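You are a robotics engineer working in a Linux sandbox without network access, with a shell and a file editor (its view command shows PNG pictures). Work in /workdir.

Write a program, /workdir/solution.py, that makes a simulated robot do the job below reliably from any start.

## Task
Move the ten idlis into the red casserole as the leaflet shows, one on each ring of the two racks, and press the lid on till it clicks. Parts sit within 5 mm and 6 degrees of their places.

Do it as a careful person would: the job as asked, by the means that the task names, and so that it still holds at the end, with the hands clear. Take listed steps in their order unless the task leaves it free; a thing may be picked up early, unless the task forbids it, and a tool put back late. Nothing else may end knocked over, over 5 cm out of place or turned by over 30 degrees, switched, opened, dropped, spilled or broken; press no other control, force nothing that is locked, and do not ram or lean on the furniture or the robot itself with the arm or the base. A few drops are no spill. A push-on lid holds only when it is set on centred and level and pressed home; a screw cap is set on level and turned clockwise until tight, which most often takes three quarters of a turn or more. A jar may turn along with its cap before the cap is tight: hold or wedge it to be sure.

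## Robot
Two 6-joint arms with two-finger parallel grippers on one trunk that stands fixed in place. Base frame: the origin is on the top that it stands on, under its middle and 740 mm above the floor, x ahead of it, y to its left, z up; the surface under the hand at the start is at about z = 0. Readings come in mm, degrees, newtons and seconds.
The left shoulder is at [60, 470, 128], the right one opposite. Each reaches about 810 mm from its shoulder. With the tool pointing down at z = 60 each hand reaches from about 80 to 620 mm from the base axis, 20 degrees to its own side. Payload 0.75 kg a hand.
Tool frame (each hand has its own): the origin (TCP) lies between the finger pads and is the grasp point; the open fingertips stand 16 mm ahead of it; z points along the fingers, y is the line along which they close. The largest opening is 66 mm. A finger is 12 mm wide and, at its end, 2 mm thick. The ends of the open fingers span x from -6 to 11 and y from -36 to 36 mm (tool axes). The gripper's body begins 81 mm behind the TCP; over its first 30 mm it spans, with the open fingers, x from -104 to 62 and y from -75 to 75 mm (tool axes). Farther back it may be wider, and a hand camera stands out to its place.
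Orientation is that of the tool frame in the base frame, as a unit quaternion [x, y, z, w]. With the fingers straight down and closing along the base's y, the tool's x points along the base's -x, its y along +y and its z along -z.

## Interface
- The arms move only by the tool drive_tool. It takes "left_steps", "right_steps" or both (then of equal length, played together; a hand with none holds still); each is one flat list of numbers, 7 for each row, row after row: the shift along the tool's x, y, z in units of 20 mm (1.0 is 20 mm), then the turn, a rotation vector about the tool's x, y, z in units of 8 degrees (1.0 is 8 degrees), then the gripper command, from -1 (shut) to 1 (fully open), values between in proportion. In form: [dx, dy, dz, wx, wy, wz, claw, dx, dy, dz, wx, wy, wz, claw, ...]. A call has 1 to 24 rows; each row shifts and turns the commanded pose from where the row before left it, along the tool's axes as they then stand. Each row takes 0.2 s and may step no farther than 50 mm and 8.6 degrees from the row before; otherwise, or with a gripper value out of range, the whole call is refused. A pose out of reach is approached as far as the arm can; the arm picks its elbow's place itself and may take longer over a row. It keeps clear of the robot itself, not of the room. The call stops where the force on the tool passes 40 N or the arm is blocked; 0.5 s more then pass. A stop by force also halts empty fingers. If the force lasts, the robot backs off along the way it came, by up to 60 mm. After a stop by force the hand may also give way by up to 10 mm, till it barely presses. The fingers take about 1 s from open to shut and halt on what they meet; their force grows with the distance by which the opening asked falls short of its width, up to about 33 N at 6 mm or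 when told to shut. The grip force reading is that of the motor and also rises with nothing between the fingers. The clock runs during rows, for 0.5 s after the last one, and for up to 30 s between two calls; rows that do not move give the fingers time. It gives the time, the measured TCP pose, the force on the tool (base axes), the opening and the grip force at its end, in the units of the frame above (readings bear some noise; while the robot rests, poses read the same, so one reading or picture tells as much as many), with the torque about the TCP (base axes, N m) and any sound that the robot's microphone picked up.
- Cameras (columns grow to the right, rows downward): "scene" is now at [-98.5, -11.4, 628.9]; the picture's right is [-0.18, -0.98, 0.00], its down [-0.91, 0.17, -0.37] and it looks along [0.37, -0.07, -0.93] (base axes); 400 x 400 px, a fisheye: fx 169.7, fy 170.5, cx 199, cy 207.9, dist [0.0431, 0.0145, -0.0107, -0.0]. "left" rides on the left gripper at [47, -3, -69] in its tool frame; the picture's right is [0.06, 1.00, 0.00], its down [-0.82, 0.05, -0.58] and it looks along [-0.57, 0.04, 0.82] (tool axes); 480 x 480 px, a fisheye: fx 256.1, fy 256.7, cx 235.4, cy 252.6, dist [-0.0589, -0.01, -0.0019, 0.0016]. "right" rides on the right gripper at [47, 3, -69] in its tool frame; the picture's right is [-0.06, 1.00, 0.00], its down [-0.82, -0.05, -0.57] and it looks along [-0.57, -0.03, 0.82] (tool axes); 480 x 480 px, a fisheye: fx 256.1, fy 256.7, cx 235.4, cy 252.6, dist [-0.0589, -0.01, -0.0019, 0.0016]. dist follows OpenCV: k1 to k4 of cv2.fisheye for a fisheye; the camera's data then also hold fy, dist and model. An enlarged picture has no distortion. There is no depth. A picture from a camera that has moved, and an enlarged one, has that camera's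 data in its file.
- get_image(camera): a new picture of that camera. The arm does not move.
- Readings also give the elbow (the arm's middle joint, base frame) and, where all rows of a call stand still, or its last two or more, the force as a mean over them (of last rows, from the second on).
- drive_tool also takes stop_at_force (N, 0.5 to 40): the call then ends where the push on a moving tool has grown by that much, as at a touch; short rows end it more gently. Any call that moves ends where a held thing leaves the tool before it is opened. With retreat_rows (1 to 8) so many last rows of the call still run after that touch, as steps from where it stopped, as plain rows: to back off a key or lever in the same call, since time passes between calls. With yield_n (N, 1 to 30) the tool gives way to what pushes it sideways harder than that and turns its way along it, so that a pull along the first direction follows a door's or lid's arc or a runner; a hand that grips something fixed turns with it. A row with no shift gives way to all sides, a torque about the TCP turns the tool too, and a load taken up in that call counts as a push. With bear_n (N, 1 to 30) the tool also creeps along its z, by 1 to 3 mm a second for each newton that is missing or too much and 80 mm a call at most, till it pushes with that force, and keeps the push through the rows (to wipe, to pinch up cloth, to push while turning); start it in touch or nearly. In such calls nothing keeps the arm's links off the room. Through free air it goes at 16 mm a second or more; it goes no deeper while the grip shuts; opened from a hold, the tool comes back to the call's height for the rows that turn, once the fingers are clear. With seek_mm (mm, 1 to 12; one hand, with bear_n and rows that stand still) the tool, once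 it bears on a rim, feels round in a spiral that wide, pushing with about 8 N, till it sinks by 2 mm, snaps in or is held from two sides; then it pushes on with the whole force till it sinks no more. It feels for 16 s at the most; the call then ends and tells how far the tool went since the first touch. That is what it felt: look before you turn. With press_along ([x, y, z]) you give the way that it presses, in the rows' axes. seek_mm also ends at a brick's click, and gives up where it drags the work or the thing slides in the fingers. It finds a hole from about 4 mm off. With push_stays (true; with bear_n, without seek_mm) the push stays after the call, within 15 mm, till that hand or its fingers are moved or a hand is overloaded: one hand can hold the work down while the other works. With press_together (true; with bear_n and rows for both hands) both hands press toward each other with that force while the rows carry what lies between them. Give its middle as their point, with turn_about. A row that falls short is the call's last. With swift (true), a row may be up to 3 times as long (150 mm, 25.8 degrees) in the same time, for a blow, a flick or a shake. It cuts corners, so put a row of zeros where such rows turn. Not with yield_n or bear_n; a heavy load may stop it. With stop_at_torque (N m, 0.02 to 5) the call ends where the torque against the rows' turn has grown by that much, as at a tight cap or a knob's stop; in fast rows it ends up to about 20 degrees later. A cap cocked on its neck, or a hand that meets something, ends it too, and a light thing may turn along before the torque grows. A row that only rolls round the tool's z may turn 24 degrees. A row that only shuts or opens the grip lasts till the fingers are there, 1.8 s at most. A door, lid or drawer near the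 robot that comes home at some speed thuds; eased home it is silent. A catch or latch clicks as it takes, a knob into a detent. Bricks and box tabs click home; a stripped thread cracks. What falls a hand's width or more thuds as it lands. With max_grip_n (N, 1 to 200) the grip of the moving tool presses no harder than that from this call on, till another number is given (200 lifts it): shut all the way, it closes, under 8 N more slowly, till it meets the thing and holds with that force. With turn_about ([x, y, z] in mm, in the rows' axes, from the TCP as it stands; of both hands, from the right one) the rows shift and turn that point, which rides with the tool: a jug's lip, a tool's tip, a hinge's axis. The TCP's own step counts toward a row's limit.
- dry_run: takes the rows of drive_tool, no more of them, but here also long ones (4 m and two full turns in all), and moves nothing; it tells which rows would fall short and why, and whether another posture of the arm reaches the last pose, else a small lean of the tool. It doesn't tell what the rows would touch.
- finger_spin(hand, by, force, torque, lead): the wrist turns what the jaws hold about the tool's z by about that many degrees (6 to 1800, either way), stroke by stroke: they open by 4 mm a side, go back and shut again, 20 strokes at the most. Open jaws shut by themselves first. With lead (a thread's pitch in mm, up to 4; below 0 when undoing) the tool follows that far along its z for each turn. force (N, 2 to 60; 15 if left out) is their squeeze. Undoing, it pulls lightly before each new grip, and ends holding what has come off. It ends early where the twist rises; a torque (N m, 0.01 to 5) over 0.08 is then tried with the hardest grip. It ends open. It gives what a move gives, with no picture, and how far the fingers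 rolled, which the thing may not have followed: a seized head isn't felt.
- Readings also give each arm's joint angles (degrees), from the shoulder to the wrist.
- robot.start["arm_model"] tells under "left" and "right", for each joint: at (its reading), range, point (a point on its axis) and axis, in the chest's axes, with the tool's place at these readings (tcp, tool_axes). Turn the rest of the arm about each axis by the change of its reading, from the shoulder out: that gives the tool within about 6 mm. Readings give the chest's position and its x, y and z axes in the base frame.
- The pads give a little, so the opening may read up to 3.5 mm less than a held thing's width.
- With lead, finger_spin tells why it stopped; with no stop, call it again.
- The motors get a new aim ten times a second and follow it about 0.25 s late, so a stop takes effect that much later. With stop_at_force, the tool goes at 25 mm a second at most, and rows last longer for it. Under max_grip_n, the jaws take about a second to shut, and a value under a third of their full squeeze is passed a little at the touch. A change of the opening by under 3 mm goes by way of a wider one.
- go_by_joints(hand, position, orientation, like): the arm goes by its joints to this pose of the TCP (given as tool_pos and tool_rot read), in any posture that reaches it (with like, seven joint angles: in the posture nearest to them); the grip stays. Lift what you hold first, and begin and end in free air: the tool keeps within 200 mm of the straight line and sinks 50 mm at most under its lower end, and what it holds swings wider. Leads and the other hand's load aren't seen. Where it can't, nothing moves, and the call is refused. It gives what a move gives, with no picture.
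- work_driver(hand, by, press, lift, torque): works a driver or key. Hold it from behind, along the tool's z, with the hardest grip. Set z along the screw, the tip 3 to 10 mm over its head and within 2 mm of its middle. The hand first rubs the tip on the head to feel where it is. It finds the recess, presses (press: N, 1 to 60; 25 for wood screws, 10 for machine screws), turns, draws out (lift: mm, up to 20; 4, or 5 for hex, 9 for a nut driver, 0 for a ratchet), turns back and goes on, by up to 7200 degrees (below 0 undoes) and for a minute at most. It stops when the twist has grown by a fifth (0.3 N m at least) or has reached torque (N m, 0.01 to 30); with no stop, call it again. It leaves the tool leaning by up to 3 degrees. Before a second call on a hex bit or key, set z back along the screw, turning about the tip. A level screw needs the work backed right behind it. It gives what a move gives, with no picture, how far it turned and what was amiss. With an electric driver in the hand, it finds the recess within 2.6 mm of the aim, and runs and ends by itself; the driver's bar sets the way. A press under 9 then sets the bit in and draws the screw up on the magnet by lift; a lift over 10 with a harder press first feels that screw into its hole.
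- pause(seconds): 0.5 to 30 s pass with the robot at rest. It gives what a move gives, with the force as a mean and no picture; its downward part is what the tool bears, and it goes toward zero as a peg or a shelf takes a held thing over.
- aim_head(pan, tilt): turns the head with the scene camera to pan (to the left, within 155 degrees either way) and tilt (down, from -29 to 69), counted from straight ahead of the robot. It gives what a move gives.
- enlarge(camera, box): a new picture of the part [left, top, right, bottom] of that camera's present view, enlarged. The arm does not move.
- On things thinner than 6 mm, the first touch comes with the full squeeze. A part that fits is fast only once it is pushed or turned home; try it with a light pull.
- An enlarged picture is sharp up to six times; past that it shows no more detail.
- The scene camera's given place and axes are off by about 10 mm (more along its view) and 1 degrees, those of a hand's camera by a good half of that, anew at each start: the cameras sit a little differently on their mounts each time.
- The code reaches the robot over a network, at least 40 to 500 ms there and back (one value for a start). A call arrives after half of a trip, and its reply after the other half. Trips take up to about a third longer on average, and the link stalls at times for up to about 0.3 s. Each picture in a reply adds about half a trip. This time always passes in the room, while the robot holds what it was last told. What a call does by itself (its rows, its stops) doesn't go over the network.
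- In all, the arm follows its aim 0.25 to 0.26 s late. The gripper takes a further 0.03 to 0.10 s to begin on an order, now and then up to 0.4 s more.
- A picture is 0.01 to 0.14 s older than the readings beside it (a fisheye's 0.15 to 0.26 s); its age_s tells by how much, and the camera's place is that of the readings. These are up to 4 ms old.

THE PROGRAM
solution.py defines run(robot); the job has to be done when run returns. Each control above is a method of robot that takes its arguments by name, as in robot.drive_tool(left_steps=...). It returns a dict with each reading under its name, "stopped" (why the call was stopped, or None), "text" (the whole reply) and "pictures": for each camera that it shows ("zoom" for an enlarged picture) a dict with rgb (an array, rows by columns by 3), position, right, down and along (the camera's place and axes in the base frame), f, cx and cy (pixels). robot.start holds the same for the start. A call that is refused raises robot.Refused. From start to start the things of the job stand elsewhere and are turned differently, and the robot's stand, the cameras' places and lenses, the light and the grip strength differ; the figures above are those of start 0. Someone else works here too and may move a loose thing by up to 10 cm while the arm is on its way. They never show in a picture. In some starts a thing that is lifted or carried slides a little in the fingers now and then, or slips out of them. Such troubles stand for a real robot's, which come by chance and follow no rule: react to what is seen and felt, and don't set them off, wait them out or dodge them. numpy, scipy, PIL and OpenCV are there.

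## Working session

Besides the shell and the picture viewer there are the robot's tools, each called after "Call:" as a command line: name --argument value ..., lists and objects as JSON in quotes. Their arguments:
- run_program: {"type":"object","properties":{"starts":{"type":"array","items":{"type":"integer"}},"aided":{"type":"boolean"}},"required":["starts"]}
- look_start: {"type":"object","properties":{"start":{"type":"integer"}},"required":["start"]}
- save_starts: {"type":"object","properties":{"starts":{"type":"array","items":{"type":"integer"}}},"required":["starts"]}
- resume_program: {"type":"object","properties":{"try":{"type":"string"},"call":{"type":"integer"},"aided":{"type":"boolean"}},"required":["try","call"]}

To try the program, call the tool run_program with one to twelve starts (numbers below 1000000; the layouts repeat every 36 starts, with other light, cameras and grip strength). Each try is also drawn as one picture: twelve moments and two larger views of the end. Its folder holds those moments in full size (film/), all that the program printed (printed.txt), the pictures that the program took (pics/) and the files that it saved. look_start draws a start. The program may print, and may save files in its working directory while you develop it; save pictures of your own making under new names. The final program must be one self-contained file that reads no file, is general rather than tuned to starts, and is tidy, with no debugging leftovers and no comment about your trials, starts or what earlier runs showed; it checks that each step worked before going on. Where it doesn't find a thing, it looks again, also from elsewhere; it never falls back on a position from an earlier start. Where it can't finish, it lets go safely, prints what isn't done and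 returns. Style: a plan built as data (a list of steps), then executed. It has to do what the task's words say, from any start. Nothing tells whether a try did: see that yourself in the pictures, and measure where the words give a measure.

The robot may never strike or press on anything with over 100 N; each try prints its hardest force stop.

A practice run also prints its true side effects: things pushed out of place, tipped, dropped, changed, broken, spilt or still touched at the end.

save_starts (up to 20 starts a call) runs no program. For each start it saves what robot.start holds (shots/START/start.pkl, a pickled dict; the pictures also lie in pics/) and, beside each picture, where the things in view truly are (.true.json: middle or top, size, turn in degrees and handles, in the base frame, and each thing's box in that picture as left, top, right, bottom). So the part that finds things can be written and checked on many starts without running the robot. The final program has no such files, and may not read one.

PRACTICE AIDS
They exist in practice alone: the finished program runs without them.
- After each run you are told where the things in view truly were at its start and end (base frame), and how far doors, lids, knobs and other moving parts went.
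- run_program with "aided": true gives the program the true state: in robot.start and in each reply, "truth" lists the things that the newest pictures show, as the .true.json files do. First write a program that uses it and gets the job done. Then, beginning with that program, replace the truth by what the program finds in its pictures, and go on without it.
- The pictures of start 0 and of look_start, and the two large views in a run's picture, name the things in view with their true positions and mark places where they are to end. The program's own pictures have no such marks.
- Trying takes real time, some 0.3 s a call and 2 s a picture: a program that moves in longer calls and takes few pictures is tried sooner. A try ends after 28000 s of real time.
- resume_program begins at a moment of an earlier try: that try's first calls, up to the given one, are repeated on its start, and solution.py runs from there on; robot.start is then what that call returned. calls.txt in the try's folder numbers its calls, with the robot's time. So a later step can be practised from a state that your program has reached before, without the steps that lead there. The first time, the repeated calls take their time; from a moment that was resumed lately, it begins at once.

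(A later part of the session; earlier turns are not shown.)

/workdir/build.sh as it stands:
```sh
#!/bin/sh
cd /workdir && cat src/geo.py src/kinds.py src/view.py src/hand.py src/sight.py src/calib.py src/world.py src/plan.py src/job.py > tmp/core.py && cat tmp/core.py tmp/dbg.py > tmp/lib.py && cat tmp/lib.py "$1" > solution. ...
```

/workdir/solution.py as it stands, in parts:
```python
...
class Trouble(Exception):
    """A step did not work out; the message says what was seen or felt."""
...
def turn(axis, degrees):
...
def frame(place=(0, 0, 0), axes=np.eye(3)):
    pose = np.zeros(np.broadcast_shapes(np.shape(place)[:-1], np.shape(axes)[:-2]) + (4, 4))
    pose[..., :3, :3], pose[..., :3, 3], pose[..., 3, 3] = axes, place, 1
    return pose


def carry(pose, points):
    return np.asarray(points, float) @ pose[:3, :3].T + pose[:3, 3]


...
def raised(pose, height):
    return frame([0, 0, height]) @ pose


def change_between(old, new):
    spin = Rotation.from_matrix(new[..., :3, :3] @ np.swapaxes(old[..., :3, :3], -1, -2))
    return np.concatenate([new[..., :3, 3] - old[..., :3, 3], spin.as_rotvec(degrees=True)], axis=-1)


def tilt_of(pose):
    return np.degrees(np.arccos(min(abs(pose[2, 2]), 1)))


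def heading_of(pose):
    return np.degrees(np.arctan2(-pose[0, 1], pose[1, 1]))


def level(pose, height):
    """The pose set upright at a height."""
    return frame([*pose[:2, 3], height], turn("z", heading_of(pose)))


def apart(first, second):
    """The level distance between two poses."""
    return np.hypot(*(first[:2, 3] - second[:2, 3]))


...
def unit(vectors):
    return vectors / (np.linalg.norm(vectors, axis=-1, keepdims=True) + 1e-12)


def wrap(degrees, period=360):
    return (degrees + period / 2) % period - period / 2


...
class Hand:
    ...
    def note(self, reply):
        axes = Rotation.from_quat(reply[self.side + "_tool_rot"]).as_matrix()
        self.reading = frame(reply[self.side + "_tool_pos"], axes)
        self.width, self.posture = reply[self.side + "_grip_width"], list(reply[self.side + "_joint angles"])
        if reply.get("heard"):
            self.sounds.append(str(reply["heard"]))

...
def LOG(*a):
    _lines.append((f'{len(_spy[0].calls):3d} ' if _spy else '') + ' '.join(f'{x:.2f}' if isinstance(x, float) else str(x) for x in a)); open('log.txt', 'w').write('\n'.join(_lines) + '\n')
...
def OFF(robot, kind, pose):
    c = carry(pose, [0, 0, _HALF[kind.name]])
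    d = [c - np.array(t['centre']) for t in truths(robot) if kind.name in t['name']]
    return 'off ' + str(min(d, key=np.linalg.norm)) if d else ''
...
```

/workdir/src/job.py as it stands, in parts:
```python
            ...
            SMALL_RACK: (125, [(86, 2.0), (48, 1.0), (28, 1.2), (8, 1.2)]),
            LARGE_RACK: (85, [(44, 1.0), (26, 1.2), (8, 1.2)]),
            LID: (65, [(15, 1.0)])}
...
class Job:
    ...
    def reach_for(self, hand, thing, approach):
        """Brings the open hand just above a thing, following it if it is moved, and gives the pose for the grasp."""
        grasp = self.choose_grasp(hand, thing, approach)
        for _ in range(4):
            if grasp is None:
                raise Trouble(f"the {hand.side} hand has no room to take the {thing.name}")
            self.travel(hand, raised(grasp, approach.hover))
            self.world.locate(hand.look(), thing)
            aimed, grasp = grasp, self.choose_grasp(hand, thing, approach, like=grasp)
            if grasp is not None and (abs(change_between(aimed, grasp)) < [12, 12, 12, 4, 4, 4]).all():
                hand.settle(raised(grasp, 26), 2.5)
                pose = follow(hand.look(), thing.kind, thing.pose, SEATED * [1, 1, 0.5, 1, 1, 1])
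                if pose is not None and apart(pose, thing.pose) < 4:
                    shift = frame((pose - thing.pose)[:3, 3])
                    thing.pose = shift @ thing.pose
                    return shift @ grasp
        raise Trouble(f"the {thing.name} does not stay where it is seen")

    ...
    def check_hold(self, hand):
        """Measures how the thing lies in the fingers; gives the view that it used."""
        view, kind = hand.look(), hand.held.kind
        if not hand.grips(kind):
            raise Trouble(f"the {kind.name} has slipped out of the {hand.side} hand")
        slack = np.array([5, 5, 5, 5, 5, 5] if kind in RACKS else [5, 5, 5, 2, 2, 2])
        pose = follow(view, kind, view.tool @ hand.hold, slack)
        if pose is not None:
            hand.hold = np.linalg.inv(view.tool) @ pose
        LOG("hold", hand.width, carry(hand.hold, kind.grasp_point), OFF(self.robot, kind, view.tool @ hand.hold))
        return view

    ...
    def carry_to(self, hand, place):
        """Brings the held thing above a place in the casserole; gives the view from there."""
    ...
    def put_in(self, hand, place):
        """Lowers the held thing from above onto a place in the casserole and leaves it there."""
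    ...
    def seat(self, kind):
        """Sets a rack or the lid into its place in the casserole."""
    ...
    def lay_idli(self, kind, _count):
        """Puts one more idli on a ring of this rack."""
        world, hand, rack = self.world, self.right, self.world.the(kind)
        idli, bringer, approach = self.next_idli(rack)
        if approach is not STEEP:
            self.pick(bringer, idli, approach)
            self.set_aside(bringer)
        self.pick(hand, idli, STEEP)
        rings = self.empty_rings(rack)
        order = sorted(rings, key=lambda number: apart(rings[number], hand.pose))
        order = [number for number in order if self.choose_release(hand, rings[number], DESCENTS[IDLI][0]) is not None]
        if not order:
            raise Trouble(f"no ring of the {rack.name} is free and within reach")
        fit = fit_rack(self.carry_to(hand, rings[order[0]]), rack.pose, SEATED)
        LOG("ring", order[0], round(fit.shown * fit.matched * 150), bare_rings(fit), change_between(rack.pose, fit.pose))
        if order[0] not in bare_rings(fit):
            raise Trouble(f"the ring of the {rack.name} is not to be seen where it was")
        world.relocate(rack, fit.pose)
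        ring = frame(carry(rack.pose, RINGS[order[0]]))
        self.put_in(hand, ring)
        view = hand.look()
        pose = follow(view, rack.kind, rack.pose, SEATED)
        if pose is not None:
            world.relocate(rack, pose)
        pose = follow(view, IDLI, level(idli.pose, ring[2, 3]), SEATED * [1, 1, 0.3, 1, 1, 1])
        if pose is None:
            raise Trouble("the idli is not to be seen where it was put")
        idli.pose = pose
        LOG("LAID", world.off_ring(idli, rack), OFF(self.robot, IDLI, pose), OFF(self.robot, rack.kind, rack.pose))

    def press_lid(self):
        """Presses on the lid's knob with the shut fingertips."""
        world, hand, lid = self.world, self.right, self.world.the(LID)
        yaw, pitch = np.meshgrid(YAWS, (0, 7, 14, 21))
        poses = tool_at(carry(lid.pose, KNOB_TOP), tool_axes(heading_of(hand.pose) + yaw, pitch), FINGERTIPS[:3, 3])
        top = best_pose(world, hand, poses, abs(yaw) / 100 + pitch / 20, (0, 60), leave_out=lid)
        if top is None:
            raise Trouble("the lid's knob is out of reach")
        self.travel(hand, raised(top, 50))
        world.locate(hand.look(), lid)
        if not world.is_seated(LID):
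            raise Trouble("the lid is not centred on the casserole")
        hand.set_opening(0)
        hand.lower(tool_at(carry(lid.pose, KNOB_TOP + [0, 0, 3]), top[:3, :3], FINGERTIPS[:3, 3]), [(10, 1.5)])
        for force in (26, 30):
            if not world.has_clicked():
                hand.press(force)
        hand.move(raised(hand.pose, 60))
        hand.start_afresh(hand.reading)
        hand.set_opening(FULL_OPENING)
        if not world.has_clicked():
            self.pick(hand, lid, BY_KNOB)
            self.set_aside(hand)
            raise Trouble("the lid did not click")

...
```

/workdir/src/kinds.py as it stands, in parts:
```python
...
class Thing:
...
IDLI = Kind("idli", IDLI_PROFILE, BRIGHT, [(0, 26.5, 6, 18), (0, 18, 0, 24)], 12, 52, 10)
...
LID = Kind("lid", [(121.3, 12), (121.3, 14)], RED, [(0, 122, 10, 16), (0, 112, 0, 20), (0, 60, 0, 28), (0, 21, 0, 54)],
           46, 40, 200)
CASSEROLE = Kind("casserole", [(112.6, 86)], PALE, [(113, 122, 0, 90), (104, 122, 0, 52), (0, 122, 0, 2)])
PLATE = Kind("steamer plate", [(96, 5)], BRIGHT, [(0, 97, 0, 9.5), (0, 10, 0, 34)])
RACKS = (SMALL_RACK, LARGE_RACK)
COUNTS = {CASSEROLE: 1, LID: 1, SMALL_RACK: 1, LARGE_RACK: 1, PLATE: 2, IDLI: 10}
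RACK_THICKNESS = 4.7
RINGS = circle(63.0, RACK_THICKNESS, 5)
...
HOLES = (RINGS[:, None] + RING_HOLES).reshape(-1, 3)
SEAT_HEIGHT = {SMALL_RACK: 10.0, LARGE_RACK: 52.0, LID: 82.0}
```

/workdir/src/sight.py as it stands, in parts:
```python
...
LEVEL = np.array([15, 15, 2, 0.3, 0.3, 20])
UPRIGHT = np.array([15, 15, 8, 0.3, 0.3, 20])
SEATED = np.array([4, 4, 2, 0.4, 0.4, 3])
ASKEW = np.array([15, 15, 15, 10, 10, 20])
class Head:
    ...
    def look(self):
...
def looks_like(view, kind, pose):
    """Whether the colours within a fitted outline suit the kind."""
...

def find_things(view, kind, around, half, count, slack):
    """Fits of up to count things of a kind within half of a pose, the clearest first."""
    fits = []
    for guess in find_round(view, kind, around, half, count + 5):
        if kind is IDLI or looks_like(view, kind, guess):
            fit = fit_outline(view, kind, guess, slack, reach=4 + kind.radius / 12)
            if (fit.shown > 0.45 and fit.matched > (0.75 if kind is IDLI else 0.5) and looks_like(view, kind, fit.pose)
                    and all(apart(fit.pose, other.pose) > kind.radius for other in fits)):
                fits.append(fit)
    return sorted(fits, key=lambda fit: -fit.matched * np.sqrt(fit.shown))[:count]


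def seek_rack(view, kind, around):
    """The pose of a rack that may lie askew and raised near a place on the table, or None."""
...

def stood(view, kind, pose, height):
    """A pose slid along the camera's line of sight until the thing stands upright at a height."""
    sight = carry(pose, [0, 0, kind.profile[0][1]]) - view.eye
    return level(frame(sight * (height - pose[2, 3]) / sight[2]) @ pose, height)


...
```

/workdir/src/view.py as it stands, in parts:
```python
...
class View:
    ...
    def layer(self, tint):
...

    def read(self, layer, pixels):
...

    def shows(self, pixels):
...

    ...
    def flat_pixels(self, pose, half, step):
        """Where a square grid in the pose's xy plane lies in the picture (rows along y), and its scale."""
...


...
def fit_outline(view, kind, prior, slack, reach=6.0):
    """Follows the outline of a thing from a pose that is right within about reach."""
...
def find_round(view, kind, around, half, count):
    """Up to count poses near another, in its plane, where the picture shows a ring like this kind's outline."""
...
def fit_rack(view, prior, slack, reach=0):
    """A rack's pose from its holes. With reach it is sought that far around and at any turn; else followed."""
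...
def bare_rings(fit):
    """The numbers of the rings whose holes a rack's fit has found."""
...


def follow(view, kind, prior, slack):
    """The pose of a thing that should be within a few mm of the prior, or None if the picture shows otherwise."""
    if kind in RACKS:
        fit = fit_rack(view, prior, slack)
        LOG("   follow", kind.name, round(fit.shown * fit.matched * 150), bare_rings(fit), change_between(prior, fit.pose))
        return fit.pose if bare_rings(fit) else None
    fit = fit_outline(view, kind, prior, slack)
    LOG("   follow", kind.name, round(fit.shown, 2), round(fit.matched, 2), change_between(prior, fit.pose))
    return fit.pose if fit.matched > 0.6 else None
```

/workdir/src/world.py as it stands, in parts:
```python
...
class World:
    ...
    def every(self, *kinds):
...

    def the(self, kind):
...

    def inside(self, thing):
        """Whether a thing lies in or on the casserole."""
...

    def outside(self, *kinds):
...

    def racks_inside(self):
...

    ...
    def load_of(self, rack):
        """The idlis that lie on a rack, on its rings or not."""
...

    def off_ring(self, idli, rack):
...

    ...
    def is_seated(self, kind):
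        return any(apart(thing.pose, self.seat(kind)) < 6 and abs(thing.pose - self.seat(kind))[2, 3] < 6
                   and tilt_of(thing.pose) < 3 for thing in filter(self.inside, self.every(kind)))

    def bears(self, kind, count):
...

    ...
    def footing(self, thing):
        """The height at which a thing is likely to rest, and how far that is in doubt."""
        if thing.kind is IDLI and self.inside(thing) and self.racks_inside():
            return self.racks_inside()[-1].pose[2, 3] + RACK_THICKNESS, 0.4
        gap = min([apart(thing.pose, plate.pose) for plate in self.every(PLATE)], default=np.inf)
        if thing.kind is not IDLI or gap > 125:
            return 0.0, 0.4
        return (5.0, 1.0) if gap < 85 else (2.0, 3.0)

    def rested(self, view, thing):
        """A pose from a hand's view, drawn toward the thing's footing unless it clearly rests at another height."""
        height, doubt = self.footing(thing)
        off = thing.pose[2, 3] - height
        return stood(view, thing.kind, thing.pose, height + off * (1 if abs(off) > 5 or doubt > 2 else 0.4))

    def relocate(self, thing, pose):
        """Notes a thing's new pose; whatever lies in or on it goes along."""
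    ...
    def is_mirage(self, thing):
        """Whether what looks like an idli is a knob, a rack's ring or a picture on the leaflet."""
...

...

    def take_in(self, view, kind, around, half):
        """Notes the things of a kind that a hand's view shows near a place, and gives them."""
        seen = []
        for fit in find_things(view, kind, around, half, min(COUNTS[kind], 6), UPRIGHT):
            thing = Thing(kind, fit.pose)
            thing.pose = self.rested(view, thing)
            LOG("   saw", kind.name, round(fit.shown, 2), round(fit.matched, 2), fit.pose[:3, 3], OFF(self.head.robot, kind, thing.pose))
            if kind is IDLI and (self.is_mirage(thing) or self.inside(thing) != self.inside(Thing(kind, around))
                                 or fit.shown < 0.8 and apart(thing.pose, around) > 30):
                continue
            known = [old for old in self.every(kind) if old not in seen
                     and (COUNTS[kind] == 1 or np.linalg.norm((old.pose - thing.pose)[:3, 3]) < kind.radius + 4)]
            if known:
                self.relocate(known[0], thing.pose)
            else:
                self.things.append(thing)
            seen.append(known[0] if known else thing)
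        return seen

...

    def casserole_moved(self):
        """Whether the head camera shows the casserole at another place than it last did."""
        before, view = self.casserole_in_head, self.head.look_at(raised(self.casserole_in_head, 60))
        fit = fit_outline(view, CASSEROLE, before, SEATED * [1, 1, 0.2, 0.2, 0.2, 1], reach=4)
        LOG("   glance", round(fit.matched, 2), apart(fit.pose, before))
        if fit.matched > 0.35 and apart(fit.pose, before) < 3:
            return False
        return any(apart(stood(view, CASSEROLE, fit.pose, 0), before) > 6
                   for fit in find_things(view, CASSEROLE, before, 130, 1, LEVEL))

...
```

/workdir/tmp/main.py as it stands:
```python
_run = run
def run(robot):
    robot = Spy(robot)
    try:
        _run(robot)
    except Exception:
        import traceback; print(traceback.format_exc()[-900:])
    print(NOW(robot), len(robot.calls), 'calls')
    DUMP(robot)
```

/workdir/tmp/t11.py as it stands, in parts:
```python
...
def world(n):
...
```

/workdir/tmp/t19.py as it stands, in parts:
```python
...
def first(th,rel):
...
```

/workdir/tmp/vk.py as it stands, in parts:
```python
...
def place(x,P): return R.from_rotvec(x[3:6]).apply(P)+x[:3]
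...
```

```bash
cd /workdir && cp -r src old/src_018 && python - <<'EOF'
import re
def sub(path, old, new, count=1):
    s=open(path).read(); assert s.count(old)>=1, (path, old); open(path,'w').write(s.replace(old,new,count))
sub('src/kinds.py','LARGE_RACK: 52.0','LARGE_RACK: 46.0')
sub('src/kinds.py','(104, 122, 0, 52)','(104, 122, 0, 48)')
sub('src/view.py','return fit.pose if fit.matched > 0.6 else None','return fit.pose if fit.matched > (0.4 if kind is IDLI else 0.6) else None')
sub('src/sight.py','UPRIGHT = np.array','FLAT = np.array([15, 15, 0.3, 0.3, 0.3, 20])\nUPRIGHT = np.array')
sub('src/sight.py','''def find_things(view, kind, around, half, count, slack):
    """Fits of up to count things of a kind within half of a pose, the clearest first."""
    fits = []
    for guess in find_round(view, kind, around, half, count + 5):
        if kind is IDLI or looks_like(view, kind, guess):
            fit = fit_outline(view, kind, guess, slack, reach=4 + kind.radius / 12)
            if (fit.shown > 0.45 and fit.matched > (0.75 if kind is IDLI else 0.5) and looks_like(view, kind, fit.pose)
                    and all(apart(fit.pose, other.pose) > kind.radius for other in fits)):
                fits.append(fit)
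''','''def is_clear(view, kind, fit):
    return fit.matched > (0.75 if kind is IDLI else 0.5)


def is_smooth(view, kind, fit):
    """On a rack an idli's outline is faint, and a bare ring looks like it but for the dark holes within."""
    pixels, scale = view.flat_pixels(raised(fit.pose, 16), 19, 1.0)
    dents = cv2.morphologyEx(np.log(view.read(view.layer(kind.tint), pixels) + 8), cv2.MORPH_BLACKHAT, np.ones((5, 5)))
    dents = dents[(np.hypot(*np.meshgrid(scale, scale)) < 19) & view.shows(pixels)]
    return fit.matched > 0.4 and len(dents) > 300 and np.percentile(dents, 98) < 0.07


def find_things(view, kind, around, half, count, slack, test=is_clear):
    """Fits of up to count things of a kind within half of a pose, the clearest first."""
    fits = []
    for guess in find_round(view, kind, around, half, count + 5):
        if kind is IDLI or looks_like(view, kind, guess):
            fit = fit_outline(view, kind, guess, slack, reach=4 + kind.radius / 12)
            if (fit.shown > 0.45 and test(view, kind, fit) and looks_like(view, kind, fit.pose)
                    and all(apart(fit.pose, other.pose) > kind.radius for other in fits)):
                fits.append(fit)
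''')
sub('src/sight.py','''def stood(view, kind, pose, height):
    """A pose slid along the camera's line of sight until the thing stands upright at a height."""
    sight = carry(pose, [0, 0, kind.profile[0][1]]) - view.eye
    return level(frame(sight * (height - pose[2, 3]) / sight[2]) @ pose, height)
''','''def centred_on(rack, idlis):
    """The pose of a rack with no bare ring, shifted a little and turned so that its rings lie under its five idlis."""
    places = carry(np.linalg.inv(rack), [idli.pose[:3, 3] for idli in idlis])
    middle = np.clip(places.mean(axis=0), -2.5, 2.5) * [1, 1, 0]
    ways = unit(places[:, :2] - middle[:2]) @ [1, 1j]
    LOG("   pentagon", middle, np.angle((ways**5).sum(), deg=True) / 5)
    return rack @ frame(middle, turn("z", np.angle((ways**5).sum(), deg=True) / 5))


def slid(view, kind, pose, height):
    """A pose slid along the camera's line of sight to a height."""
    sight = carry(pose, [0, 0, kind.profile[0][1]]) - view.eye
    return frame(sight * (height - pose[2, 3]) / sight[2]) @ pose


def stood(view, kind, pose, height):
    return level(slid(view, kind, pose, height), height)
''')

sub('src/world.py','''        return any(apart(thing.pose, self.seat(kind)) < 6 and abs(thing.pose - self.seat(kind))[2, 3] < 6
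                   and tilt_of(thing.pose) < 3 for thing in filter(self.inside, self.every(kind)))
''','''        for thing in filter(self.inside, self.every(kind)):
            if kind in RACKS and self.bears(kind, 1):
                return True
            return (apart(thing.pose, self.seat(kind)) < 5 and abs(thing.pose - self.seat(kind))[2, 3] < 6
                    and tilt_of(thing.pose) < 3 and (kind is LID or abs(wrap(heading_of(thing.pose), 72)) < 5))
        return False
''')
sub('src/world.py','''        if thing.kind is IDLI and self.inside(thing) and self.racks_inside():
            return self.racks_inside()[-1].pose[2, 3] + RACK_THICKNESS, 0.4
''','')
sub('src/world.py','doubt > 2 else 0.4))','doubt > 2 else 0.25))')
s=open('src/world.py').read()
a=s.index('    def take_in('); b=s.index('    def casserole_moved(')
s=s[:a]+'''    def note(self, found, doubt=0.0):
        """Gives the known things for those that a view shows. One that shows within doubt keeps its noted pose."""
        seen = []
        for thing in found:
            known = [old for old in self.every(thing.kind) if old not in seen
                     and (COUNTS[old.kind] == 1 or np.linalg.norm((old.pose - thing.pose)[:3, 3]) < old.kind.radius + 4)]
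            if not known:
                self.things.append(thing)
            elif apart(known[0].pose, thing.pose) >= doubt:
                self.relocate(known[0], thing.pose)
            seen.append(known[0] if known else thing)
        return seen

    def take_in(self, view, kind, around, half):
        """Notes the things of a kind that a hand's view shows near a place, and gives them."""
        found = []
        for fit in find_things(view, kind, around, half, min(COUNTS[kind], 6), UPRIGHT):
            thing = Thing(kind, self.rested(view, Thing(kind, fit.pose)))
            LOG("   saw", kind.name, round(fit.shown, 2), round(fit.matched, 2), fit.pose[:3, 3], OFF(self.head.robot, kind, thing.pose))
            doubtful = self.is_mirage(thing) or self.inside(thing) or fit.shown < 0.8 and apart(thing.pose, around) > 30
            if kind is not IDLI or not doubtful:
                found.append(thing)
        return self.note(found)

    def locate(self, view, thing):
        """Corrects a thing's pose by a hand's view of its place. If it is not there, it is forgotten."""
        if thing.kind in RACKS:
            fit = fit_rack(view, thing.pose, ASKEW, reach=30)
            pose = fit.pose if len(bare_rings(fit)) > 2 else seek_rack(view, thing.kind, thing.pose)
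            LOG("   rack", round(fit.shown * fit.matched * 150), bare_rings(fit), fit.pose[:3, 3], tilt_of(fit.pose), OFF(self.head.robot, thing.kind, fit.pose))
            if pose is not None:
                return self.relocate(thing, pose)
        elif thing.kind is IDLI and self.inside(thing):
            if thing in self.look_over_rack(view):
                return
        elif thing in self.take_in(view, thing.kind, thing.pose, 110):
            return
        self.things = [other for other in self.things if other is not thing or thing.kind is CASSEROLE]
        raise Trouble(f"the {thing.name} is not where it was")

    def look_into(self, view):
        """Notes the casserole's place, and the lid or else the top rack and its idlis, from a view from above."""
        if not self.outside(LID) and self.take_in(view, LID, self.seat(LID), 110):
            return
        self.things = [thing for thing in self.things if thing.kind is not LID or not self.inside(thing)]
        self.locate(view, self.the(CASSEROLE))
        for kind in RACKS:
            pose = None if self.every(kind) else seek_rack(view, kind, self.the(CASSEROLE).pose)
            if pose is not None:
                self.things.append(Thing(kind, pose))
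        if self.racks_inside() and self.is_seated(self.racks_inside()[-1].kind):
            self.look_over_rack(view, from_afar=True)

    def follow_rack(self, view, rack, reaches=(0,)):
        """Corrects a seated rack's pose by its holes, and gives the numbers of its bare rings."""
        prior = level(rack.pose, self.seat(rack.kind)[2, 3])
        fit = max((fit_rack(view, prior, SEATED, reach) for reach in reaches), key=lambda fit: fit.matched)
        LOG("   ring", round(fit.shown * fit.matched * 150), bare_rings(fit), change_between(rack.pose, fit.pose), OFF(self.head.robot, rack.kind, fit.pose))
        if bare_rings(fit):
            self.relocate(rack, fit.pose)
        return bare_rings(fit)

    def look_over_rack(self, view, from_afar=False):
        """Notes the idlis on the top rack and gives those in view. A far view overrules a near one only by much."""
        rack = self.racks_inside()[-1]
        bare = self.follow_rack(view, rack, (0, 6) if from_afar else (0,))
        found = [Thing(IDLI, fit.pose)
                 for fit in find_things(view, IDLI, raised(rack.pose, RACK_THICKNESS), 90, 6, FLAT, is_smooth)]
        if from_afar and not bare and len(found) == len(RINGS):
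            self.relocate(rack, centred_on(rack.pose, found))
        LOG("   found", np.array([self.off_ring(idli, rack) for idli in found]))
        seen = self.note(found, 4.0 if from_afar else 0.0)
        covered = np.delete(carry(rack.pose, RINGS), bare, axis=0)
        for idli in self.load_of(rack):
            hidden = (np.linalg.norm(covered - idli.pose[:3, 3], axis=1) < 10).any()
            if idli not in seen and (not hidden or any(apart(idli.pose, other.pose) < 45 for other in seen)):
                self.things.remove(idli)
        LOG("tier", rack.name, bare, len(seen), np.array([self.off_ring(idli, rack) for idli in self.load_of(rack)]))
        return seen

'''+s[b:]
open('src/world.py','w').write(s)

sub('src/job.py','LARGE_RACK: (85, [(44, 1.0), (26, 1.2), (8, 1.2)])','LARGE_RACK: (90, [(50, 1.0), (28, 1.2), (8, 1.2)])')
sub('src/job.py','''                    shift = frame((pose - thing.pose)[:3, 3])
''','''                    shift = frame((slid(view, thing.kind, pose, thing.pose[2, 3]) - thing.pose)[:3, 3])
''')
sub('src/job.py','''                pose = follow(hand.look(), thing.kind, thing.pose, SEATED * [1, 1, 0.5, 1, 1, 1])
''','''                view = hand.look()
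                pose = follow(view, thing.kind, thing.pose, SEATED * [1, 1, 0.5, 1, 1, 1])
''')
sub('src/job.py','''        pose = follow(view, kind, view.tool @ hand.hold, slack)
        if pose is not None:
            hand.hold = np.linalg.inv(view.tool) @ pose
''','''        before = view.tool @ hand.hold
        pose = follow(view, kind, before, slack)
        if pose is not None:
            if kind is IDLI and -2 < (pose - before)[2, 3] < 4:  # no more than idlis differ in size
                pose = slid(view, kind, pose, before[2, 3])
            hand.hold = np.linalg.inv(view.tool) @ pose
''')
s=open('src/job.py').read()
a=s.index('        fit = fit_rack(self.carry_to('); b=s.index('    def press_lid(')
s=s[:a]+'''        if order[0] not in world.follow_rack(self.carry_to(hand, rings[order[0]]), rack):
            raise Trouble(f"the ring of the {rack.name} is not to be seen where it was")
        self.put_in(hand, frame(carry(rack.pose, RINGS[order[0]])))
        if idli not in world.look_over_rack(hand.look()):
            raise Trouble("the idli is not to be seen where it was put")
        LOG("LAID", world.off_ring(idli, rack), OFF(self.robot, IDLI, idli.pose), OFF(self.robot, rack.kind, rack.pose))

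'''+s[b:]
open('src/job.py','w').write(s)
EOF
./build.sh tmp/main.py && python -c "import ast;ast.parse(open('solution.py').read())" && cat tmp/replay.py && grep -n "ROUGH\b\|UPRIGHT" src/*.py | head
```

```text
import sys, pickle, importlib.util, os
class Refused(Exception): pass
class End(BaseException): pass
class Replay:
    Refused = Refused
    def __init__(self, run):
        self.start, self.todo = pickle.load(open(f'/workdir/runs/{run}/calls.pkl', 'rb')); self.i = 0
    def __getattr__(self, name):
        def call(**k):
            if self.i >= len(self.todo): raise End()
            n, _, r = self.todo[self.i]; self.i += 1
            if n != name: raise End(f'diverged at {self.i}: {name} for {n}')
            return r
        return call
def load(path):
    spec = importlib.util.spec_from_file_location('sol', path); m = importlib.util.module_from_spec(spec); sys.modules['sol'] = m; spec.loader.exec_module(m); return m
src/sight.py:7:ROUGH = np.array([15, 15, 8, 1.5, 1.5, 20])
src/sight.py:10:UPRIGHT = np.array([15, 15, 8, 0.3, 0.3, 20])
src/world.py:109:            fits = find_things(view, kind, TABLE, TABLE_HALF, count + 2, LEVEL if self.calibrated else ROUGH)
src/world.py:138:        for fit in find_things(view, kind, around, half, min(COUNTS[kind], 6), UPRIGHT):
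src/world.py:221:                fit = fit_rack(view, thing.pose, ROUGH * [2, 2, 2, 4, 4, 1], reach=doubt)
src/world.py:230:                          for fit in find_things(view, thing.kind, thing.pose, doubt, 1, ROUGH * [1, 1, 2, 2, 2, 1])]
```

Call:
run_program --starts '[0,4,20,27,12,2,6,14]' --aided true

```text
start 0: the program ran to its end; ended at 888 s after 510 calls; force stops 0; side effects: none; picture: runs/019_start0/film.png
truly, at the start (base frame, mm): red casserole middle [307.0, -172.0, 45.0], turned -87.0 degrees; small rack middle [321.0, -433.0, 16.0], turned -96.0 degrees; small idli middle [664.0, 161.0, 12.0], turned 39.0 degrees; small idli middle [334.0, 162.0, 17.0], turned -23.0 degrees; small idli middle [155.0, 151.0, 12.0], turned -45.0 degrees; small idli middle [266.0, 69.0, 17.0], turned 111.0 degrees; small idli middle [185.0, 260.0, 12.0], turned -139.0 degrees; large rack middle [601.0, -535.0, 16.0], turned -152.0 degrees; small idli middle [504.0, 33.0, 12.0], turned 48.0 degrees; small idli middle [644.0, 328.0, 12.0], turned 89.0 degrees; small idli middle [461.0, 414.0, 12.0], turned 58.0 degrees; small idli middle [456.0, 199.0, 17.0], turned 86.0 degrees; small idli middle [506.0, -90.0, 12.0], turned 90.0 degrees; red lid middle [254.0, -700.0, 27.0], turned 95.0 degrees; muslin-lined steamer plate middle [315.0, 105.0, 17.0], turned -90.0 degrees; muslin-lined steamer plate middle [505.0, 235.0, 17.0], turned -90.0 degrees
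truly, at the end (base frame, mm): red casserole middle [307.0, -172.0, 45.0], turned -87.0 degrees; large rack middle [306.0, -171.0, 62.0], turned -90.0 degrees; small idli middle [256.0, -136.0, 63.0], turned -11.0 degrees; small idli middle [326.0, -232.0, 63.0], turned -46.0 degrees; red lid middle [307.0, -172.0, 109.0], turned -163.0 degrees; muslin-lined steamer plate middle [505.0, 235.0, 17.0], turned -90.0 degrees; muslin-lined steamer plate middle [315.0, 105.0, 17.0], turned -90.0 degrees
While trying to lay idli 3 of 5 on the large rack: the idli is not to be seen where it was put
t=888 510 calls

start 4: the program ran to its end; ended at 859 s after 473 calls; force stops 0; side effects: none; picture: runs/019_start4/film.png
truly, at the start (base frame, mm): red casserole middle [327.0, -87.0, 45.0], turned -88.0 degrees; small rack middle [314.0, -337.0, 16.0], turned -1.0 degrees; small idli middle [496.0, -32.0, 12.0], turned -174.0 degrees; small idli middle [334.0, 212.0, 17.0], turned -23.0 degrees; small idli middle [166.0, 179.0, 12.0], turned -98.0 degrees; small idli middle [297.0, 318.0, 12.0], turned 96.0 degrees; small idli middle [334.0, 97.0, 17.0], turned 178.0 degrees; large rack middle [622.0, -540.0, 16.0], turned -90.0 degrees; small idli middle [674.0, 393.0, 12.0], turned -82.0 degrees; small idli middle [550.0, 134.0, 12.0], turned -57.0 degrees; small idli middle [406.0, 423.0, 12.0], turned -69.0 degrees; small idli middle [456.0, 249.0, 17.0], turned 86.0 degrees; small idli middle [615.0, 237.0, 14.0], turned -140.0 degrees; red lid middle [346.0, -598.0, 27.0], turned -179.0 degrees; muslin-lined steamer plate middle [315.0, 155.0, 17.0], turned -90.0 degrees; leaflet middle [648.0, -149.0, 133.0], turned -89.0 degrees
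truly, at the end (base frame, mm): red casserole middle [327.0, -87.0, 45.0], turned -88.0 degrees; small idli middle [496.0, -32.0, 12.0], turned -174.0 degrees; large rack middle [325.0, -87.0, 62.0], turned -18.0 degrees; small idli middle [343.0, -26.0, 63.0], turned 109.0 degrees; small idli middle [274.0, -50.0, 63.0], turned -140.0 degrees; small idli middle [274.0, -124.0, 63.0], turned -91.0 degrees; small idli middle [615.0, 237.0, 14.0], turned -139.0 degrees; red lid middle [346.0, -598.0, 27.0], turned -179.0 degrees; muslin-lined steamer plate middle [505.0, 285.0, 17.0], turned -90.0 degrees; muslin-lined steamer plate middle [315.0, 155.0, 17.0], turned -90.0 degrees
While trying to lay idli 4 of 5 on the large rack: the idli is not where it was
While trying to lay idli 4 of 5 on the large rack: the idli is not where it was
While trying to lay idli 4 of 5 on the large rack: the idli is not where it was
While trying to lay idli 4 of 5 on the large rack: the idli is not where it was
Not done: lay idli 4 of 5 on the large rack
Not done: lay idli 5 of 5 on the large rack
Not done: set the lid on
Not done: press the lid till it clicks
t=859 473 calls

start 20: the program ran to its end; ended at 807 s after 464 calls; force stops 0; side effects: none; picture: runs/019_start20/film.png
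truly, at the start (base frame, mm): red casserole middle [261.0, -152.0, 45.0], turned -91.0 degrees; small rack middle [321.0, -409.0, 16.0], turned -96.0 degrees; small idli middle [238.0, 254.0, 12.0], turned 79.0 degrees; small idli middle [124.0, 40.0, 12.0], turned 159.0 degrees; small idli middle [266.0, 141.0, 17.0], turned 44.0 degrees; small idli middle [232.0, 18.0, 14.0], turned 98.0 degrees; small idli middle [334.0, 47.0, 17.0], turned 178.0 degrees; large rack middle [609.0, -507.0, 16.0], turned -101.0 degrees; small idli middle [728.0, 213.0, 12.0], turned -12.0 degrees; small idli middle [524.0, 292.0, 17.0], turned -48.0 degrees; small idli middle [354.0, 301.0, 12.0], turned 127.0 degrees; small idli middle [571.0, 411.0, 12.0], turned -150.0 degrees; small idli middle [491.0, -38.0, 12.0], turned 36.0 degrees; red lid middle [281.0, -681.0, 27.0], turned -87.0 degrees; muslin-lined steamer plate middle [315.0, 105.0, 17.0], turned -90.0 degrees; muslin-lined steamer plate middle [505.0, 235.0, 17.0], turned -90.0 degrees
truly, at the end (base frame, mm): red casserole middle [260.0, -152.0, 45.0], turned -91.0 degrees; large rack middle [259.0, -152.0, 62.0], turned -19.0 degrees; small idli middle [321.0, -152.0, 63.0], turned 150.0 degrees; small idli middle [210.0, -114.0, 63.0], turned 110.0 degrees; red lid middle [260.0, -152.0, 109.0], turned 15.0 degrees; muslin-lined steamer plate middle [504.0, 234.0, 17.0], turned -89.0 degrees; muslin-lined steamer plate middle [315.0, 105.0, 17.0], turned -90.0 degrees
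While trying to lay idli 2 of 5 on the small rack: the idli is not where it was
t=807 464 calls

start 27: the program ran to its end; ended at 1105 s after 549 calls; force stops 0; side effects: none; picture: runs/019_start27/film.png
truly, at the start (base frame, mm): red casserole middle [350.0, -150.0, 45.0], turned -90.0 degrees; small rack middle [330.0, -400.0, 16.0], turned -91.0 degrees; small idli middle [494.0, 39.0, 12.0], turned -154.0 degrees; small idli middle [334.0, 162.0, 17.0], turned -23.0 degrees; small idli middle [111.0, 146.0, 12.0], turned 132.0 degrees; small idli middle [165.0, -137.0, 12.0], turned 66.0 degrees; small idli middle [521.0, -98.0, 12.0], turned -91.0 degrees; large rack middle [602.0, -543.0, 16.0], turned -58.0 degrees; small idli middle [652.0, 294.0, 12.0], turned -1.0 degrees; small idli middle [293.0, 404.0, 12.0], turned -36.0 degrees; small idli middle [707.0, 161.0, 12.0], turned -126.0 degrees; small idli middle [201.0, 258.0, 12.0], turned 37.0 degrees; small idli middle [589.0, 377.0, 12.0], turned -93.0 degrees; red lid middle [248.0, -672.0, 27.0], turned -81.0 degrees; muslin-lined steamer plate middle [315.0, 105.0, 17.0], turned -90.0 degrees; leaflet middle [672.0, -141.0, 133.0], turned -89.0 degrees
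truly, at the end (base frame, mm): red casserole middle [350.0, -150.0, 45.0], turned -90.0 degrees; large rack middle [350.0, -149.0, 62.0], turned -18.0 degrees; small idli middle [299.0, -111.0, 63.0], turned -139.0 degrees; small idli middle [300.0, -184.0, 63.0], turned 61.0 degrees; small idli middle [370.0, -208.0, 63.0], turned -42.0 degrees; red lid middle [350.0, -150.0, 109.0], turned 15.0 degrees; muslin-lined steamer plate middle [505.0, 235.0, 17.0], turned -90.0 degrees; muslin-lined steamer plate middle [315.0, 105.0, 17.0], turned -90.0 degrees
While trying to lay idli 4 of 5 on the large rack: the right hand does not come to rest at its place
t=1105 549 calls

start 12: the program ran to its end; ended at 946 s after 483 calls; force stops 0; side effects: none; picture: runs/019_start12/film.png
truly, at the start (base frame, mm): red casserole middle [396.0, -145.0, 45.0], turned 3.0 degrees; small rack middle [280.0, -406.0, 16.0], turned -92.0 degrees; small idli middle [323.0, 311.0, 12.0], turned 136.0 degrees; small idli middle [109.0, 95.0, 12.0], turned 34.0 degrees; small idli middle [263.0, 73.0, 18.0], turned 125.0 degrees; small idli middle [473.0, 37.0, 12.0], turned 7.0 degrees; small idli middle [215.0, -191.0, 12.0], turned -120.0 degrees; large rack middle [614.0, -548.0, 16.0], turned 155.0 degrees; small idli middle [701.0, 134.0, 12.0], turned -46.0 degrees; small idli middle [633.0, 392.0, 12.0], turned -83.0 degrees; small idli middle [456.0, 270.0, 17.0], turned 19.0 degrees; small idli middle [456.0, 199.0, 17.0], turned 86.0 degrees; small idli middle [393.0, 419.0, 12.0], turned 91.0 degrees; red lid middle [227.0, -666.0, 27.0], turned -92.0 degrees; muslin-lined steamer plate middle [315.0, 105.0, 17.0], turned -90.0 degrees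; muslin-lined steamer plate middle [505.0, 235.0, 17.0], turned -90.0 degrees
truly, at the end (base frame, mm): red casserole middle [396.0, -145.0, 45.0], turned 3.0 degrees; small idli middle [344.0, -109.0, 63.0], turned 52.0 degrees; large rack middle [395.0, -145.0, 62.0], turned -162.0 degrees; small idli middle [456.0, -147.0, 63.0], turned 27.0 degrees; small idli middle [345.0, -181.0, 63.0], turned 27.0 degrees; red lid middle [396.0, -145.0, 109.0], turned 4.0 degrees; muslin-lined steamer plate middle [506.0, 235.0, 17.0], turned -90.0 degrees; muslin-lined steamer plate middle [315.0, 105.0, 17.0], turned -90.0 degrees
t=946 483 calls

start 2: the program ran to its end; ended at 877 s after 499 calls; force stops 0; side effects: none; picture: runs/019_start2/film.png
truly, at the start (base frame, mm): red casserole middle [350.0, -150.0, 45.0], turned -90.0 degrees; small rack middle [260.0, -413.0, 16.0], turned 165.0 degrees; small idli middle [103.0, -18.0, 12.0], turned -95.0 degrees; small idli middle [157.0, 245.0, 12.0], turned -57.0 degrees; small idli middle [266.0, 141.0, 17.0], turned 44.0 degrees; small idli middle [189.0, 31.0, 12.0], turned 129.0 degrees; small idli middle [465.0, 29.0, 12.0], turned 151.0 degrees; large rack middle [575.0, -594.0, 16.0], turned -132.0 degrees; small idli middle [669.0, 286.0, 12.0], turned -153.0 degrees; small idli middle [445.0, 387.0, 12.0], turned 74.0 degrees; small idli middle [245.0, 250.0, 12.0], turned 87.0 degrees; small idli middle [653.0, 194.0, 12.0], turned -1.0 degrees; small idli middle [524.0, 177.0, 17.0], turned 153.0 degrees; red lid middle [239.0, -695.0, 27.0], turned -3.0 degrees; muslin-lined steamer plate middle [315.0, 105.0, 17.0], turned -90.0 degrees; muslin-lined steamer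 plate middle [505.0, 235.0, 17.0], turned -90.0 degrees
truly, at the end (base frame, mm): red casserole middle [350.0, -150.0, 45.0], turned -90.0 degrees; small idli middle [299.0, -112.0, 63.0], turned 80.0 degrees; large rack middle [351.0, -150.0, 62.0], turned -90.0 degrees; small idli middle [413.0, -150.0, 63.0], turned -16.0 degrees; small idli middle [299.0, -186.0, 63.0], turned -174.0 degrees; red lid middle [350.0, -150.0, 109.0], turned 93.0 degrees; muslin-lined steamer plate middle [505.0, 234.0, 17.0], turned -90.0 degrees; muslin-lined steamer plate middle [315.0, 105.0, 17.0], turned -90.0 degrees
While trying to lay idli 2 of 5 on the large rack: the idli is not to be seen where it was put
t=877 499 calls

start 6: the program ran to its end; ended at 782 s after 456 calls; force stops 0; side effects: none; picture: runs/019_start6/film.png
truly, at the start (base frame, mm): red casserole middle [225.0, -152.0, 45.0], turned 82.0 degrees; small rack middle [260.0, -425.0, 16.0], turned -91.0 degrees; small idli middle [376.0, 105.0, 17.0], turned -90.0 degrees; small idli middle [95.0, 60.0, 12.0], turned -56.0 degrees; small idli middle [444.0, -1.0, 12.0], turned -156.0 degrees; small idli middle [437.0, -210.0, 12.0], turned 71.0 degrees; small idli middle [148.0, 169.0, 12.0], turned -52.0 degrees; large rack middle [605.0, -603.0, 16.0], turned -12.0 degrees; small idli middle [527.0, 289.0, 17.0], turned 47.0 degrees; small idli middle [705.0, 252.0, 12.0], turned -45.0 degrees; small idli middle [239.0, 258.0, 12.0], turned 72.0 degrees; small idli middle [635.0, 131.0, 12.0], turned -1.0 degrees; small idli middle [440.0, -109.0, 12.0], turned 128.0 degrees; red lid middle [256.0, -702.0, 27.0], turned 70.0 degrees; muslin-lined steamer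 plate middle [315.0, 105.0, 17.0], turned -90.0 degrees; muslin-lined steamer plate middle [505.0, 235.0, 17.0], turned -90.0 degrees
truly, at the end (base frame, mm): red casserole middle [225.0, -152.0, 45.0], turned 82.0 degrees; large rack middle [225.0, -152.0, 62.0], turned 54.0 degrees; small idli middle [244.0, -212.0, 63.0], turned -157.0 degrees; small idli middle [173.0, -114.0, 63.0], turned 53.0 degrees; red lid middle [225.0, -152.0, 109.0], turned -176.0 degrees; muslin-lined steamer plate middle [505.0, 235.0, 17.0], turned -90.0 degrees; muslin-lined steamer plate middle [315.0, 105.0, 17.0], turned -90.0 degrees
While trying to lay idli 2 of 5 on the large rack: the idli is not where it was
t=782 456 calls

start 14: the program ran to its end; ended at 862 s after 512 calls; force stops 0; side effects: none; picture: runs/019_start14/film.png
truly, at the start (base frame, mm): red casserole middle [350.0, -150.0, 45.0], turned -90.0 degrees; small rack middle [292.0, -399.0, 16.0], turned -88.0 degrees; small idli middle [100.0, 120.0, 12.0], turned 172.0 degrees; small idli middle [156.0, 21.0, 12.0], turned -19.0 degrees; small idli middle [244.0, 274.0, 12.0], turned 1.0 degrees; small idli middle [424.0, 27.0, 12.0], turned -161.0 degrees; small idli middle [170.0, -214.0, 12.0], turned 153.0 degrees; large rack middle [647.0, -577.0, 16.0], turned 98.0 degrees; small idli middle [660.0, 113.0, 12.0], turned 88.0 degrees; small idli middle [296.0, 374.0, 12.0], turned 73.0 degrees; small idli middle [518.0, 65.0, 12.0], turned 39.0 degrees; small idli middle [686.0, 284.0, 12.0], turned -30.0 degrees; small idli middle [567.0, 372.0, 12.0], turned 122.0 degrees; red lid middle [286.0, -693.0, 27.0], turned -143.0 degrees; muslin-lined steamer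 plate middle [315.0, 105.0, 17.0], turned -90.0 degrees; muslin-lined steamer plate middle [505.0, 235.0, 17.0], turned -90.0 degrees
truly, at the end (base frame, mm): red casserole middle [350.0, -150.0, 45.0], turned -90.0 degrees; large rack middle [349.0, -150.0, 62.0], turned 127.0 degrees; small idli middle [297.0, -189.0, 63.0], turned 59.0 degrees; small idli middle [296.0, -113.0, 63.0], turned -19.0 degrees; small idli middle [413.0, -148.0, 63.0], turned 135.0 degrees; red lid middle [350.0, -150.0, 110.0], turned -47.0 degrees; muslin-lined steamer plate middle [505.0, 235.0, 17.0], turned -90.0 degrees; leaflet middle [603.0, -212.0, 133.0], turned -92.0 degrees; muslin-lined steamer plate middle [315.0, 105.0, 17.0], turned -90.0 degrees
While trying to lay idli 5 of 5 on the small rack: the idli is not where it was
While trying to set the large rack on the casserole's ledge: the large rack has slipped out of the right hand
While trying to set the large rack on the casserole's ledge: the right arm was held up (stopped in row 1 (right hand): the held thing left the tool; the commanded pose is now the measured one)
t=862 512 calls
```

```bash
cd /workdir/runs && ls 019_start4 && n=$(grep -n "TROUBLE" 019_start4/log.txt | head -1 | cut -d: -f1) && sed -n "$((n-8)),\$p" 019_start4/log.txt | grep -v "settle" | cut -c1-170 | head -70
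```

```text
calls.pkl
calls.txt
film
film.png
lags.pkl
log.txt
pics
printed.txt
solution.py
wall.pkl
420    final right 70.95 [-0.3  0.2 -0.3]
421    opened [ 1.6 -1.4 -0.8]
423    ring 44 [3, 4] [ 0.1  0.4  0.3 -0.1  0.1 -0. ] off [ 1.6 -0.2 -0.6]
423    found [1.5 2.8]
423 tier large rack [3, 4] 2 [2.8 0.9 1.5]
423 LAID 1.48 off [ 1.5 -1.3 -0.4] off [ 1.6 -0.2 -0.6]
423 STEP lay idli 4 of 5 on the large rack t=756
428 survey {'small rack': 1, 'idli': 9, 'large rack': 1, 'casserole': 1, 'lid': 1, 'steamer plate': 2} 1 0
430 TROUBLE the idli is not where it was
436 survey {'small rack': 1, 'idli': 9, 'large rack': 1, 'casserole': 1, 'lid': 1, 'steamer plate': 2} 1 0
438    saw casserole 0.89 1.00 [327.4 -88.4   0.3] off [ 0.5 -1.4  0.1]
438    ring 60 [3, 4] [-0.1 -0.4 -0.3 -0.1 -0.1 -0.1] off [ 1.5 -0.5 -0.9]
438    found [1.4 1.8 0.5]
438 tier large rack [3, 4] 3 [2.8 0.9 1.5]
438 STEP lay idli 4 of 5 on the large rack t=784
441 TROUBLE the idli is not where it was
447 survey {'small rack': 1, 'idli': 9, 'large rack': 1, 'casserole': 1, 'lid': 1, 'steamer plate': 2} 1 0
449    saw casserole 0.86 0.98 [327.4 -88.4   0.2] off [ 0.4 -1.3  0.1]
449    ring 60 [3, 4] [-0.  -0.   0.   0.1  0.1  0. ] off [ 1.4 -0.5 -0.9]
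449    found [1.5 1.9 0.5]
449 tier large rack [3, 4] 3 [2.8 0.9 1.5]
449 STEP lay idli 4 of 5 on the large rack t=807
452 TROUBLE the idli is not where it was
458 survey {'small rack': 1, 'idli': 9, 'large rack': 1, 'casserole': 1, 'lid': 1, 'steamer plate': 2} 1 0
460    saw casserole 0.88 1.00 [327.3 -88.5   0.1] off [ 0.3 -1.5  0. ]
460    ring 60 [3, 4] [ 0.1  0.1 -0.1  0.   0.  -0. ] off [ 1.4 -0.6 -1. ]
460    found [1.5 1.8 0.6]
460 tier large rack [3, 4] 3 [2.8 0.9 1.5]
460 STEP lay idli 4 of 5 on the large rack t=829
463 TROUBLE the idli is not where it was
469 survey {'small rack': 1, 'idli': 9, 'large rack': 1, 'casserole': 1, 'lid': 1, 'steamer plate': 2} 1 0
471    saw casserole 0.88 1.00 [327.6 -88.2   0.4] off [ 0.6 -1.1  0.1]
471    ring 60 [3, 4] [-0.1 -0.1  0.2  0.  -0.   0. ] off [ 1.7 -0.4 -0.8]
471    found [1.5 0.6 1.9]
471 tier large rack [3, 4] 3 [2.8 0.9 1.5]
```

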